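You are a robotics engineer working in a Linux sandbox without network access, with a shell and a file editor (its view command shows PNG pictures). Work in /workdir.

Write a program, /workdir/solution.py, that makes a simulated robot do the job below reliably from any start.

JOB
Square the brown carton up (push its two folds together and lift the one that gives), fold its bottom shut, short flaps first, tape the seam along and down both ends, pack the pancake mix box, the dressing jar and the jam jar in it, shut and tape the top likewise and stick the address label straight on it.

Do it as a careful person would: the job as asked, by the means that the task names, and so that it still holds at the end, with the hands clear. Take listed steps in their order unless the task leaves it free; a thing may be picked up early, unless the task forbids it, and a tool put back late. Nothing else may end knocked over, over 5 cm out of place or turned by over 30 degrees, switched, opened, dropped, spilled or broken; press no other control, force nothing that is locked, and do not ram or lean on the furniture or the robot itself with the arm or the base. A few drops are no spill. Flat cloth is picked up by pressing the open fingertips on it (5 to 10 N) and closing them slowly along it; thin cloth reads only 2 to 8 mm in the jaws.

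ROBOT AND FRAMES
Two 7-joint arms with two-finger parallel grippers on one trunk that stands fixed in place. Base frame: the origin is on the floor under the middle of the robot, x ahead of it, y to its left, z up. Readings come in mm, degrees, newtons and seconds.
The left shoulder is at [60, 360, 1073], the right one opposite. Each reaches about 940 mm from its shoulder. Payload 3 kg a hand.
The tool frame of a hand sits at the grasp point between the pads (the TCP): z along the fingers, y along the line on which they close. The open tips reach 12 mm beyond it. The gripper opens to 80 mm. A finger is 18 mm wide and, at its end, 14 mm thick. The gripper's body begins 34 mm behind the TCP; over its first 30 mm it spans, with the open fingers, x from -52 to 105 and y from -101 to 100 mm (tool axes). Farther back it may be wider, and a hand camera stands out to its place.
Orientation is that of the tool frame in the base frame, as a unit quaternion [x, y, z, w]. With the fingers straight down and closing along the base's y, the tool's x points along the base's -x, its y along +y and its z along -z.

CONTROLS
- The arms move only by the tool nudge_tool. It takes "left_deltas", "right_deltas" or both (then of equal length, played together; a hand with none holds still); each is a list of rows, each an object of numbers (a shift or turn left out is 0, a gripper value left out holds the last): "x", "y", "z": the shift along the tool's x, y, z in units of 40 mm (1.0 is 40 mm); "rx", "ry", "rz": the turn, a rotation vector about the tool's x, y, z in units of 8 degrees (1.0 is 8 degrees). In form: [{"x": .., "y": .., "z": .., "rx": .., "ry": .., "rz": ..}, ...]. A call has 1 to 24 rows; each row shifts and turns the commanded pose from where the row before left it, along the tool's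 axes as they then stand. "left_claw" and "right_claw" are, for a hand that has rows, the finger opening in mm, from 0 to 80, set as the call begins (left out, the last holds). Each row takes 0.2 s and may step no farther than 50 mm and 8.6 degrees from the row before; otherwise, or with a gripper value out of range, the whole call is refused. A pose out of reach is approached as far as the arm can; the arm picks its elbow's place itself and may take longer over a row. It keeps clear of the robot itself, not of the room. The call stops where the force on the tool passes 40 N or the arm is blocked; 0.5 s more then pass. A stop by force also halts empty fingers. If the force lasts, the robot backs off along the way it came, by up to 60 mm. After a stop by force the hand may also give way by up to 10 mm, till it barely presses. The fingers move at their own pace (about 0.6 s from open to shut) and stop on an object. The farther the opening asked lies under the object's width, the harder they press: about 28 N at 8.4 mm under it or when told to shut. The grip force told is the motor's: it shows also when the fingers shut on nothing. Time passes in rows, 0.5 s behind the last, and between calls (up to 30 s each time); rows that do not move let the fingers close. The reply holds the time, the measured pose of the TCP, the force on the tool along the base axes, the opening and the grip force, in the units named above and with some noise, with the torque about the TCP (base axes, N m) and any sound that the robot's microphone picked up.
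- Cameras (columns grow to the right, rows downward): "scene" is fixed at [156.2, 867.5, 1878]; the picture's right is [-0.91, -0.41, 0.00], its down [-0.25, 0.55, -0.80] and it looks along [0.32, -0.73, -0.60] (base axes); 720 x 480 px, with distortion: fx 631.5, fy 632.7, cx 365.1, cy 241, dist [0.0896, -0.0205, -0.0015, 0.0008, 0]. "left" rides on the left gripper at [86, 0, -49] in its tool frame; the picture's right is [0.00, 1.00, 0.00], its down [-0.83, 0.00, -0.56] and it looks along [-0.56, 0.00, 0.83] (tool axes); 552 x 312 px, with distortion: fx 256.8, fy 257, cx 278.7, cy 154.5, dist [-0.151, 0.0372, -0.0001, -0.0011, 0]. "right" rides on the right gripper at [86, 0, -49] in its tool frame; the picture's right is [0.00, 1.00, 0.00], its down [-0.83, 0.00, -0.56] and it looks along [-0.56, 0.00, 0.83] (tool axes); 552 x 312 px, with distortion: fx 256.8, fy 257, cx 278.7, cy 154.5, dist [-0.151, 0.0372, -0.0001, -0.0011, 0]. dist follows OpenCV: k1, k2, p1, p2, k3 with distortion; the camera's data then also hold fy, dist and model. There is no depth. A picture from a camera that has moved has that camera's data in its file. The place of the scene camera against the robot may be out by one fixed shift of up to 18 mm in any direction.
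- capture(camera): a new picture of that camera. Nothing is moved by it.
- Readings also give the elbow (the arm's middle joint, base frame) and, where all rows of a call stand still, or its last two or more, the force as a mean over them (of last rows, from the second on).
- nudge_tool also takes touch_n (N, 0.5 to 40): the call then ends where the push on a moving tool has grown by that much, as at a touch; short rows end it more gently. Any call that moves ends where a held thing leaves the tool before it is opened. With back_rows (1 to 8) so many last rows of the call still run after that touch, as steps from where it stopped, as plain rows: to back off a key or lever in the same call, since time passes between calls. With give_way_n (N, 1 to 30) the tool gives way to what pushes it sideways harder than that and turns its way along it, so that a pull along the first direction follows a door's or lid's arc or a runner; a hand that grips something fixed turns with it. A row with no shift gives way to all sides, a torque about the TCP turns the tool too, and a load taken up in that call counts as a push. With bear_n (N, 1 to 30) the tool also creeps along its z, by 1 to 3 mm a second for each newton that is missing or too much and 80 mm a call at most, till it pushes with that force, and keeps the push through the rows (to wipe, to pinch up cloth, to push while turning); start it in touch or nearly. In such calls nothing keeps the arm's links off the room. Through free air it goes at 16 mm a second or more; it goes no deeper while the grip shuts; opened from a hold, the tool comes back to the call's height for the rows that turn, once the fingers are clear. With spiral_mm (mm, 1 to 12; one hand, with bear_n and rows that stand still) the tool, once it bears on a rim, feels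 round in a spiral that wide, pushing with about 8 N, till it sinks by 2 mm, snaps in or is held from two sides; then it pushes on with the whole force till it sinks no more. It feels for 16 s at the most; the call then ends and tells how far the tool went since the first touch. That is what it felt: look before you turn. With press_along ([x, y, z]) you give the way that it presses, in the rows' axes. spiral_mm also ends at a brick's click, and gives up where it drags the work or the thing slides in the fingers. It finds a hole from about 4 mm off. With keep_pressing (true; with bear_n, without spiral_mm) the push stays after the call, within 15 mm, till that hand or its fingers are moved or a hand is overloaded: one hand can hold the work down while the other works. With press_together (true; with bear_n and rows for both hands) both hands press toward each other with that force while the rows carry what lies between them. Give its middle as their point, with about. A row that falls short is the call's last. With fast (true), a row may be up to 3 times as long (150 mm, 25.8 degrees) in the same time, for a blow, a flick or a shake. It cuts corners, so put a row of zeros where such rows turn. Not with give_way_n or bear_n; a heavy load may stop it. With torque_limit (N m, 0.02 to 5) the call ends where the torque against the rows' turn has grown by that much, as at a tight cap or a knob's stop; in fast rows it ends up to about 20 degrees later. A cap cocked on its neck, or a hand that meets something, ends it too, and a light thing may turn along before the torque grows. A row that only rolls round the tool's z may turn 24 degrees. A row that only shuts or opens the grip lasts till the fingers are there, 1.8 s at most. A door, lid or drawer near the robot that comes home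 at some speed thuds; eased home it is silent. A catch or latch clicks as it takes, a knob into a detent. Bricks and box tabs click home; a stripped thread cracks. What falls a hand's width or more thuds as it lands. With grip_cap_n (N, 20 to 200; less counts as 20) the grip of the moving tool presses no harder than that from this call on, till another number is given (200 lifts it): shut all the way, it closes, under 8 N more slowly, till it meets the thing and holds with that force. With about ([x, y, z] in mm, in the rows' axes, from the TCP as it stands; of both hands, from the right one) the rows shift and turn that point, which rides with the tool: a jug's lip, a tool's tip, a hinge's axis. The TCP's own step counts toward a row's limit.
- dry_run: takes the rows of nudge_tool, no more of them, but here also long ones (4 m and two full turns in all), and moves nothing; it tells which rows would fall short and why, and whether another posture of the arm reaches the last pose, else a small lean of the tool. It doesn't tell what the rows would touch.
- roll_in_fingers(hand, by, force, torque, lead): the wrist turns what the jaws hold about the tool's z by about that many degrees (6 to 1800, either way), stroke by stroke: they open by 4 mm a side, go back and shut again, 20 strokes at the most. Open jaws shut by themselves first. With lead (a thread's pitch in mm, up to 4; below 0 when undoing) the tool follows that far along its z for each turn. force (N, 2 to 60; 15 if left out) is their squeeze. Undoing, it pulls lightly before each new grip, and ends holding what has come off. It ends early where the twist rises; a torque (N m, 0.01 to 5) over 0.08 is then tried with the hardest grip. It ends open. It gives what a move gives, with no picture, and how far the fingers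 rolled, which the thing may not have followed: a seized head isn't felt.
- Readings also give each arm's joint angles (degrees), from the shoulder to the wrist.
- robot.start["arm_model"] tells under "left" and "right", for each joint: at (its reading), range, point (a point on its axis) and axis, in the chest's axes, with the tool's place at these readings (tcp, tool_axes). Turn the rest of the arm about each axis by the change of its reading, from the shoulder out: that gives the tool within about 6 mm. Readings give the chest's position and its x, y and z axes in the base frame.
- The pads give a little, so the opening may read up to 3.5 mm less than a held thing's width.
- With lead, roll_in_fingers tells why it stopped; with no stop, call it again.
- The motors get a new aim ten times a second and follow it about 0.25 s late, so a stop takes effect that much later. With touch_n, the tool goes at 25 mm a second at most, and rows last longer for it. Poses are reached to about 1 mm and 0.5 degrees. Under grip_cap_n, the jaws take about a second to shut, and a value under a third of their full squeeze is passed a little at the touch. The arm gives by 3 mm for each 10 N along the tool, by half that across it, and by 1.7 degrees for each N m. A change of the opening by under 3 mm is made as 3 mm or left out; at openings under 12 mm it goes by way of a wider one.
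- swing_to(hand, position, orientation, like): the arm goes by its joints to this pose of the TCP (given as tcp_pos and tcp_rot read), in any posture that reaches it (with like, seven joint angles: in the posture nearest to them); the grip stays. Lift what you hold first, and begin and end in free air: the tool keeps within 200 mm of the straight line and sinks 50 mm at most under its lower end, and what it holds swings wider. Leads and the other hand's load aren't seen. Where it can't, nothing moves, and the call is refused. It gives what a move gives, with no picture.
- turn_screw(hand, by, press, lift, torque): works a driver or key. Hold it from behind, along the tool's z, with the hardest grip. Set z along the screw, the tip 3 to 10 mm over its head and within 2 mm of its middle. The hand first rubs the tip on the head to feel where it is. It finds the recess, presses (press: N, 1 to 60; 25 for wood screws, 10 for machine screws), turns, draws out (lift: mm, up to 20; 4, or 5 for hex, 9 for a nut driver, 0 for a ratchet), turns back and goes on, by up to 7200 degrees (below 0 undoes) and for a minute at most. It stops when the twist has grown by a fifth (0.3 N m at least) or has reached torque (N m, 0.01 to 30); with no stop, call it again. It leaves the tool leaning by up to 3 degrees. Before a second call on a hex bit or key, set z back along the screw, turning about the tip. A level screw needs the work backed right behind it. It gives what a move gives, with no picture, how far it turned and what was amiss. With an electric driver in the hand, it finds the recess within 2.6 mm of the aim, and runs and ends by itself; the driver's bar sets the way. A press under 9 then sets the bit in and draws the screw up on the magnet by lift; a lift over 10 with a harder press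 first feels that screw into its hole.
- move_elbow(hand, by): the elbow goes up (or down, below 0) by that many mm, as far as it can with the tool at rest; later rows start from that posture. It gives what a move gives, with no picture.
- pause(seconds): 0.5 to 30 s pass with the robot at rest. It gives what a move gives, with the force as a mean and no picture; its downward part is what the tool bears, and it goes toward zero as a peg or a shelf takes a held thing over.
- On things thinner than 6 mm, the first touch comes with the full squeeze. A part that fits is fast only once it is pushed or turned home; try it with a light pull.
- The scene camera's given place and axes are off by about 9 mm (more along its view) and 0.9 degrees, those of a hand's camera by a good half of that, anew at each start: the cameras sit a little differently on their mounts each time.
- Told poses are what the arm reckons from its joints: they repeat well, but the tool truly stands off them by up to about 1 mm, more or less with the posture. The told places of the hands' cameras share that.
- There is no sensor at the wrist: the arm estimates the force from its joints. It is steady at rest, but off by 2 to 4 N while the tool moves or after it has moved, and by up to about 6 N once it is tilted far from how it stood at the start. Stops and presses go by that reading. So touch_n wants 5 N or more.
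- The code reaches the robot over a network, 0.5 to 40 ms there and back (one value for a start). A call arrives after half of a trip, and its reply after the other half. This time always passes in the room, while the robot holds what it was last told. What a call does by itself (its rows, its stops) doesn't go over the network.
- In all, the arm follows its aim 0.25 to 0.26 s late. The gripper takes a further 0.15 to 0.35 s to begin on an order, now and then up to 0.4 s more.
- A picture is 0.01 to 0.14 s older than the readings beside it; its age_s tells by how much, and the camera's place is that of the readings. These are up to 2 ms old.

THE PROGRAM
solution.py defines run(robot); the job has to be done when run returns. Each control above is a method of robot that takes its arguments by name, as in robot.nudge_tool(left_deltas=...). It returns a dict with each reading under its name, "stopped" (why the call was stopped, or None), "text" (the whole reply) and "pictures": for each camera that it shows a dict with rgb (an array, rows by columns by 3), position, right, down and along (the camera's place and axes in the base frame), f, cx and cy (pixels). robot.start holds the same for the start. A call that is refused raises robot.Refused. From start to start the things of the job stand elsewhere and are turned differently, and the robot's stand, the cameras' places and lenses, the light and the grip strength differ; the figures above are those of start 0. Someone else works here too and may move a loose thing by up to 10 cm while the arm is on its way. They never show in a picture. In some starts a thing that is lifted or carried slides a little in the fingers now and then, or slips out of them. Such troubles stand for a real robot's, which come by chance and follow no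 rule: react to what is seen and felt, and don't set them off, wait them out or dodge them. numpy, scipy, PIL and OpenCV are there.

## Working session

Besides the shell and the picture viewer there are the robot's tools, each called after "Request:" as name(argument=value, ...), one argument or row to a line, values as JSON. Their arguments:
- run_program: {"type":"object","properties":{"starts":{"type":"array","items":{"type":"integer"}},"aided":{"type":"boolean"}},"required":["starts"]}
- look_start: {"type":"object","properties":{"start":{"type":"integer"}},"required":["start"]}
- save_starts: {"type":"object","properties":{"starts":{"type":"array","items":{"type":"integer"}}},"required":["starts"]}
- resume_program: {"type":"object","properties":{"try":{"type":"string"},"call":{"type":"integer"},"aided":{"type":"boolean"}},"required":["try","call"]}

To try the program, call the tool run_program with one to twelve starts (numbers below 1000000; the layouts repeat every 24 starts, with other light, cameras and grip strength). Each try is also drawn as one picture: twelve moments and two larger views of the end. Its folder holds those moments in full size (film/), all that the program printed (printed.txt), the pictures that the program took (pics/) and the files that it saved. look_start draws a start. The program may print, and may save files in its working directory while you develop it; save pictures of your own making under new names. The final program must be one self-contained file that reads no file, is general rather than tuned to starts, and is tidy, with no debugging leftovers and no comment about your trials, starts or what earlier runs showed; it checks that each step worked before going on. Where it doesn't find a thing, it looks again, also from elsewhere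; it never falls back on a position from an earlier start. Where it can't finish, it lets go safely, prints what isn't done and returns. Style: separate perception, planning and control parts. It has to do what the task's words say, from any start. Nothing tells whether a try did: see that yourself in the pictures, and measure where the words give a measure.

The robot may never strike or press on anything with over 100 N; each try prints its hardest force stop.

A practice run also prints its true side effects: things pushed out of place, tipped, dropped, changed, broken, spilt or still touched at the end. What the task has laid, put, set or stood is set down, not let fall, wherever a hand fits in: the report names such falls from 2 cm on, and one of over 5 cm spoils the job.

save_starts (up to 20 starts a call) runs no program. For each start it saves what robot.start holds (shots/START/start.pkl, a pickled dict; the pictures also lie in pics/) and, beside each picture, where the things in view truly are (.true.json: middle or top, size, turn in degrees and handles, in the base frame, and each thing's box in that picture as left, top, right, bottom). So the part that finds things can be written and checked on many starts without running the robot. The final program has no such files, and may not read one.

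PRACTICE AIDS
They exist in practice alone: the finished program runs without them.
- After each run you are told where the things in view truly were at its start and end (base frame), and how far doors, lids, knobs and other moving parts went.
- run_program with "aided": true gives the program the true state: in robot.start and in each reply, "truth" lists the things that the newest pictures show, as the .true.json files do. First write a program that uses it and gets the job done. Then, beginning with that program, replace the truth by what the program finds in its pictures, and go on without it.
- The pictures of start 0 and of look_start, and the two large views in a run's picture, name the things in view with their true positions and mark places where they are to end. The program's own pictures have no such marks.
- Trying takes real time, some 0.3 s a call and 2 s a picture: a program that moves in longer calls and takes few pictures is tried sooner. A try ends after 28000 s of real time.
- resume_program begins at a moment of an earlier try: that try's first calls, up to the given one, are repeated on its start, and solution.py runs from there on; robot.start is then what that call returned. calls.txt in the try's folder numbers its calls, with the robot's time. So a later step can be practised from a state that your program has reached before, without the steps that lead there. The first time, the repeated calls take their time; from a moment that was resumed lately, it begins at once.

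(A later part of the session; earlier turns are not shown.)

View /workdir/runs/068_start7/film.png

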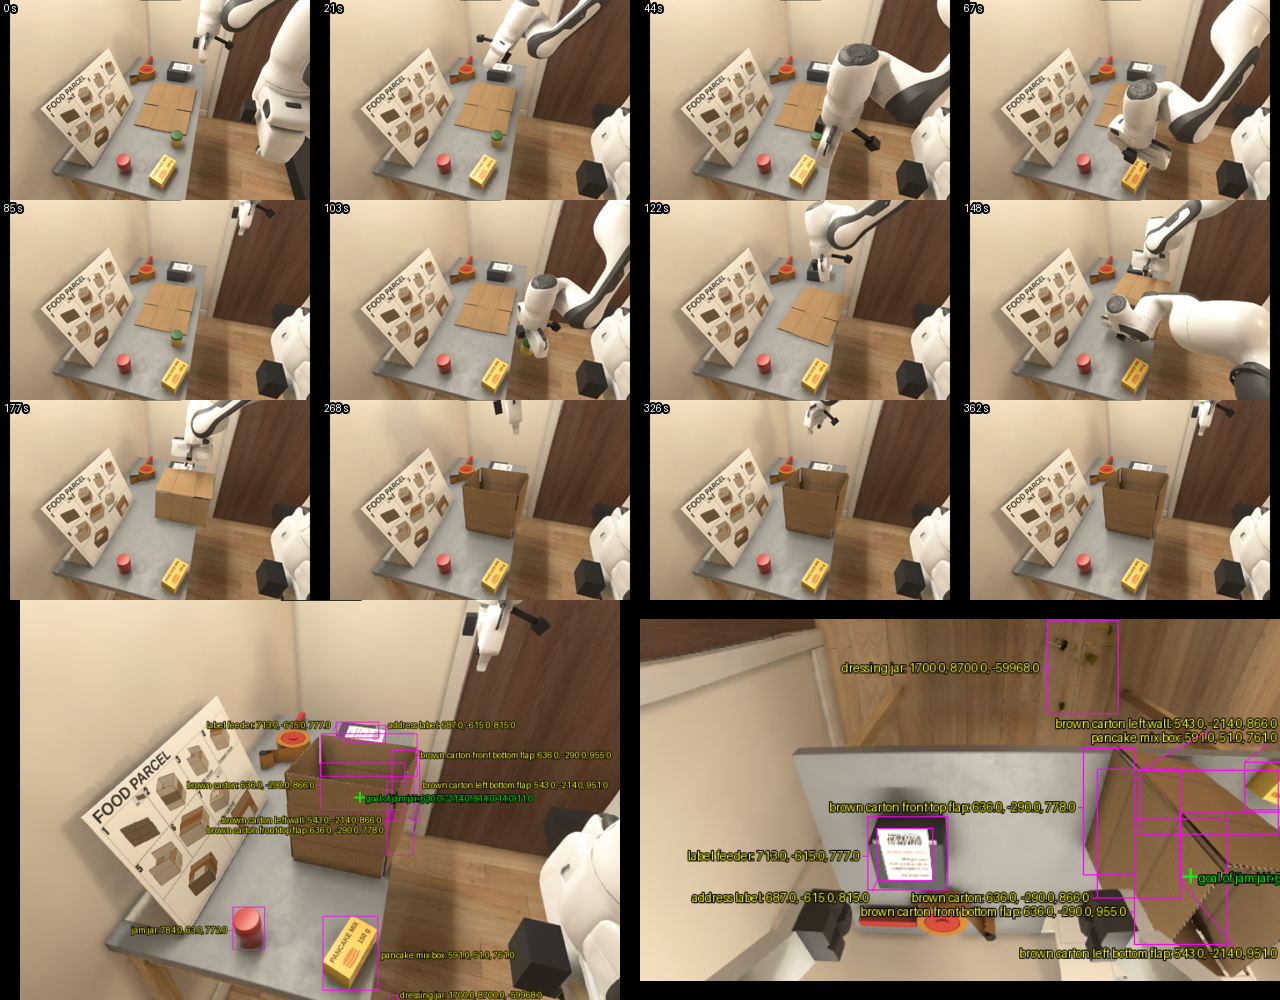

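```bash
cd /workdir; for s in 11 15 18 20; do echo "--- $s"; cut -c1-190 runs/068_start$s/log.txt | awk '/no room to take/{n++} n<2'; done
```

```text
--- 11
== 0 survey 0 call 0
  survey 3 True  tabl 46/97 leaf 80/101 labe 51/84 tape 145/172 panc 65/72 dres 23/30 jam  23/29 cart 587/801
    1 t32 6  all 2210/2575 mount [ 1.4 -1.6 -8.3] [-0.  -0.2  0.2] tabl [ 660.1 -329.9] 0 leaf [ 972.7 -119.6] -0 labe [ 713.6 -613.8] -0 tape [ 917.4 -606. ] 90 panc [579.3  11.4] -86 dres 
== 1 square_up 32 call 14
    2 t48   cart 218/294 [ 601.7 -230.4] -2.1  2.0 err[ 0.  -0.6 -0.1] true  skew 2.0  
    3 t50   cart 224/295 [ 601.9 -230.4] -2.1  2.0 err[ 0.2 -0.6 -0.1] true  skew 2.0  
    4 t111   cart 331/371 [ 627.9 -325.6] 0.0  79.6 err[ 0.5  0.8 -0.2] true  skew 80.3 BY 14 
== 2 stand_up 111 call 47
    5 t170   cart 266/364 [ 651.2 -216. ] 0.1 [ 1 -1  0 -1] 79.8 err[ 2.6 -0.7 -0.4] true 0 -0 0 0 skew 79.1  
== 3 close 170 call 61
    6 t189 r   tape 86/86 [ 917.8 -606.9] 90 err(0.8 -0.9 -0.4)  
    7 t193 r   tape 86/86 [ 917.5 -606.6] 90 err(0.5 -0.6 -0.3)  
  TROUBLE there is no room to take the tape gun [('close', 2046), ('stage_gun', 2118), ('slide_gun', 2106), ('approach', 1785), ('<lambda>', 2106), ('gun_fetching', 1513)]
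    8 t218 r   tape 86/86 [ 917.7 -606.7] 90 err(0.7 -0.7 -0.3)  
    9 t223 r   tape 86/86 [ 917.7 -606.7] 90 err(0.7 -0.7 -0.4)  
--- 15
== 0 survey 0 call 0
  survey 3 True  tabl 56/128 leaf 77/97 labe 76/84 tape 151/170 panc 51/72 dres 22/30 jam  24/30 cart 587/782
    1 t37 6  all 2197/2591 mount [-3.4 -1.5  4.3] [ 0.4  0.1 -0.5] tabl [ 793.5 -332.8] -0 leaf [ 933.4 -159.8] -4 labe [ 718.5 -651.1] -16 tape [ 913.7 -558.4] 75 panc [666.3  41.1] 87 dres
== 1 square_up 37 call 14
    2 t42 r   panc 29/36 [665.5  41.1] 87 err(0.5 -1.9 -0.4)  
    3 t49 r   panc 36/36 [665.3  42.4] 87 err(0.3 -0.6 -0.4)  
    4 t76   cart 245/301 [ 675.5 -237. ] 9.4  2.0 err[ 0.3 -2.8 -0.3] true  skew 2.0  
    5 t79   cart 233/300 [ 675.6 -237. ] 9.4  2.0 err[ 0.4 -2.8 -0.3] true  skew 2.0  
    6 t140   cart 319/371 [ 630.  -325.2] 0.1  78.9 err[-0.4 -1.6 -0.4] true  skew 79.3 BY 15 
== 2 stand_up 140 call 62
    7 t200   cart 233/320 [ 649.4 -215.7] -0.2 [ 0 -1  1  0] 80.1 err[ 2.5 -0.6 -0.4] true 0 -0 -0 0 skew 78.2  
== 3 close 200 call 77
    8 t222 r   tape 86/86 [ 914.3 -558.2] 75 err(1.3 -3.2 -0.2)  
    9 t229 r   tape 86/86 [ 914.  -558.2] 75 err(1.0 -3.2 -0.3)  
   10 t243 r   tape 82/83 [ 914.8 -556.9] 75 err(1.8 -1.9 -0.1)  
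   11 t268 r   tape 57/86 [ 790.1 -451. ] 110 err(1.1 -2.0 -0.7) BY 17 
   12 t274   cart 228/323 [ 649.9 -215.1] -0.4 [-1  0  1  1] 80.2 err[ 2.9  0.  -0.4] true 0 -0 -0 0 skew 78.2  
   13 t319   cart 273/337 [ 647.8 -203.6] -5.9 [-2 54  0  3] 85.1 err[-1.2  0.6 -0.4] true -0 56 -1 0 skew 86.8 BY 12 
   14 t354   cart 247/290 [ 646.6 -208. ] -5.4 [-2 55 -1 56] 86.6 err[ 1.8 -1.2 -0.5] true -1 56 -1 55 skew 86.7  
  TROUBLE the left hand fell short [('close', 2049), ('fold_long_flaps', 2031), ('press_along', 2005)]
   15 t393 r   tape 50/86 [ 789.8 -450.7] 110 err(0.8 -1.7 -0.6)  
   16 t400   cart 218/267 [ 634.6 -209.8] -5.8 [-2 57  2 56] 88.4 err[ 1.1 -1.3 -0.5] true -2 56 1 55 skew 88.4 BY 12 
  TROUBLE the left hand fell short [('close', 2049), ('fold_long_flaps', 2031), ('press_along', 2005)]
   17 t440 r   tape 49/86 [ 789.9 -451.1] 110 err(0.9 -2.1 -0.6)  
   18 t445   cart 215/267 [ 622.8 -213.2] -5.5 [-2 57  2 55] 87.9 err[ 1.3 -1.2 -0.5] true -1 56 1 55 skew 87.8 BY 12 
  TROUBLE the left hand fell short [('close', 2049), ('fold_long_flaps', 2031), ('press_along', 2005)]
FAIL the left hand fell short
 t482 L [ 401.2  228.3 1099.5] F[ 1.6  0.  -2.1] w30.0 R [ 430.3 -518.8 1102.4] F[0.7 1.2 1.3] w80.1
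--- 18
== 0 survey 0 call 0
    stopped stopped in row 8 (left hand): the force on the tool passed its limit at 40 N (the readings
  survey 2 True  tabl 26/69 leaf 24/64 labe 45/84 tape 138/168 panc 36/36 dres 15/15 jam  16/30 cart 391/524
    1 t30 5  all 1721/2161 mount [ 3.3 -3.7 -6.6] [-0.2  0.   0.3] tabl [ 646.1 -352.8] 9 leaf [ 935.4 -146.2] 8 labe [ 661.9 -578.2] -7 tape [ 947.7 -605.2] 84 panc [611.9  -3.7] -79 dres [
== 1 square_up 30 call 13
    2 t36 r   panc 24/36 [612.8  -4. ] -80 err(-1.2 -0.0 -0.6)  
    3 t41 r   panc 35/36 [612.8  -3.4] -79 err(-1.2 0.6 -0.2)  
    4 t58 r   dres 16/17 [793.  -48.1] 8 err(-2.0 -0.1 0.0)  
    5 t62 r   dres 17/17 [794.3 -48.3] 8 err(-0.7 -0.3 0.0)  
    6 t88   cart 228/296 [ 706.2 -185.9] 11.8  2.0 err[-1.6 -0.6 -0.2] true  skew 2.0  
    7 t90   cart 232/301 [ 706.  -186.1] 11.8  2.0 err[-1.8 -0.7 -0.2] true  skew 2.0  
    8 t153   cart 319/371 [ 628.5 -331.2] 0.1  80.2 err[-2.2  0.2 -0.3] true  skew 81.1 BY 19 
== 2 stand_up 153 call 76
    9 t216   cart 240/359 [ 650.1 -212.9] -0.0 [ 0 -1 -2 -1] 80.6 err[ 0.5  1.2 -0.4] true 0 -0 -0 0 skew 80.1  
== 3 close 216 call 90
   10 t237 r   tape 86/86 [ 948.5 -606.2] 84 err(-1.5 0.8 0.1)  
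   11 t243 r   tape 86/86 [ 948.4 -606.6] 84 err(-1.6 0.4 0.1)  
  TROUBLE there is no room to take the tape gun [('close', 2046), ('stage_gun', 2118), ('slide_gun', 2106), ('approach', 1785), ('<lambda>', 2106), ('gun_fetching', 1513)]
   12 t266 r   tape 85/86 [ 948.5 -606.5] 84 err(-1.5 0.5 0.1)  
   13 t272 r   tape 86/86 [ 948.1 -606.6] 84 err(-1.9 0.4 0.1)  
--- 20
== 0 survey 0 call 0
  survey 3 True  tabl 70/130 leaf 79/101 labe 48/84 tape 115/166 panc 54/72 dres 26/31 jam  25/29 cart 544/766
    1 t36 6  all 2154/2563 mount [ 3.5 -1.8 -7.2] [ 0.7 -0.4 -0.2] tabl [ 791.8 -328.1] 0 leaf [970.3 -88.9] -0 labe [ 752.3 -597.9] -29 tape [ 937.1 -563.1] 81 panc [662.6 -47.8] 3 dres [64
== 1 square_up 36 call 14
    2 t42 r   panc 25/36 [662.3 -47.7] 3 err(-0.7 1.3 -0.5)  
    3 t49 r   panc 35/36 [664.4 -47.2] 3 err(1.4 1.8 0.2)  
    4 t79   cart 241/300 [ 610.8 -245.7] -10.9  2.0 err[-1.3  1.  -0.3] true  skew 2.0  
    5 t81   cart 232/298 [ 610.5 -245.5] -10.9  2.0 err[-1.5  1.1 -0.3] true  skew 2.0  
    6 t142   cart 302/372 [ 626.9 -322.7] -0.1  78.5 err[-2.6  2.2 -0.5] true  skew 79.1 BY 13 
== 2 stand_up 142 call 62
    7 t204   cart 245/365 [ 649.1 -214.6] -0.3 [-1  1  0  1] 76.5 err[ 0.9  1.4 -0.4] true 0 -0 -0 0 skew 78.4  
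== 3 close 204 call 77
    8 t225 r   tape 85/86 [ 937.7 -563.5] 81 err(-0.3 1.5 -0.1)  
    9 t232 r   tape 85/86 [ 937.2 -563.7] 81 err(-0.8 1.3 -0.1)  
   10 t250 r   tape 50/101 [ 938.7 -564.5] 80 err(0.7 0.5 -0.8)  
   11 t280 r   tape 60/86 [ 822.4 -417.4] 94 err(-0.6 1.6 -0.0) BY 9 
   12 t286   cart 255/367 [ 648.1 -215.2] -0.3 [0 0 0 0] 77.4 err[-0.2  0.8 -0.4] true 0 -0 -0 0 skew 78.4  
   13 t332   cart 174/354 [ 648.4 -200.2] -1.0 [-4 49  1  0] 79.2 err[-6.1  5.2 -0.4] true 0 55 -1 0 skew 87.1 BY 15 
    stopped stopped in row 18 (right hand): the force on the tool passed its limit at 47 N (the readin
  TROUBLE stopped in row 18 (right hand): the force on the tool passed its limit at 47 N (the readings are from after the stop); the commanded pose is now the measured one [('close', 2048), 
   14 t370 r   tape 58/86 [ 822.9 -418.3] 94 err(-0.1 0.7 -0.1)  
   15 t375   cart 238/355 [ 723.  -217.5] -1.3 [ -3  53   0 -12] 85.2 err[-1.9  2.6 -0.4] true -2 54 -1 57 skew 86.6 BY 77 
   16 t407   cart 213/302 [ 724.3 -221.1] -0.9 [-3 56 -1 58] 86.8 err[-0.9  0.  -0.4] true -2 55 -1 59 skew 87.1  
  TROUBLE the right hand fell short [('close', 2049), ('fold_long_flaps', 2038), ('ride_flap', 2009), ('press_along', 2005)]
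   17 t478 r   tape 53/82 [ 823.6 -418.8] 92 err(-0.4 1.2 0.3)  
   18 t483   cart 138/244 [ 725. -171.] -8.0 [-29  90  89  88] 87.9 err[ 6.7 44.  -0.4] true 36 89 53 88 skew 87.6 BY 50 
   19 t526   cart 108/113 [ 718.9 -203.2] -7.0 [58 90 91 90] 87.5 err[-1.5  2.1  0. ] true 56 90 90 90 skew 87.6 BY 33 
  TROUBLE the flaps are not shut [('close', 2049), ('fold_long_flaps', 2043)]
FAIL the flaps are not shut
 t538 L [ 401.5  229.9 1098.2] F[ 0.1  1.2 -0.7] w30.0 R [ 431.9 -520.  1102. ] F[ 1.8  1.1 -1.8] w80.0
```

```bash
cd /workdir; wc -l src/*.py dev/*.py
```

```text
   197 src/10_geometry.py
   106 src/15_things.py
   221 src/20_pictures.py
   215 src/25_eyes.py
   219 src/30_arms.py
   285 src/40_plans.py
   283 src/45_choices.py
   167 src/50_body.py
   527 src/60_job.py
   186 dev/base.py
    92 dev/box.py
    20 dev/cam.py
    46 dev/dims.py
   132 dev/fake.py
    74 dev/harness.py
    48 dev/kin.py
    13 dev/plot.py
    62 dev/see.py
  2893 total
```

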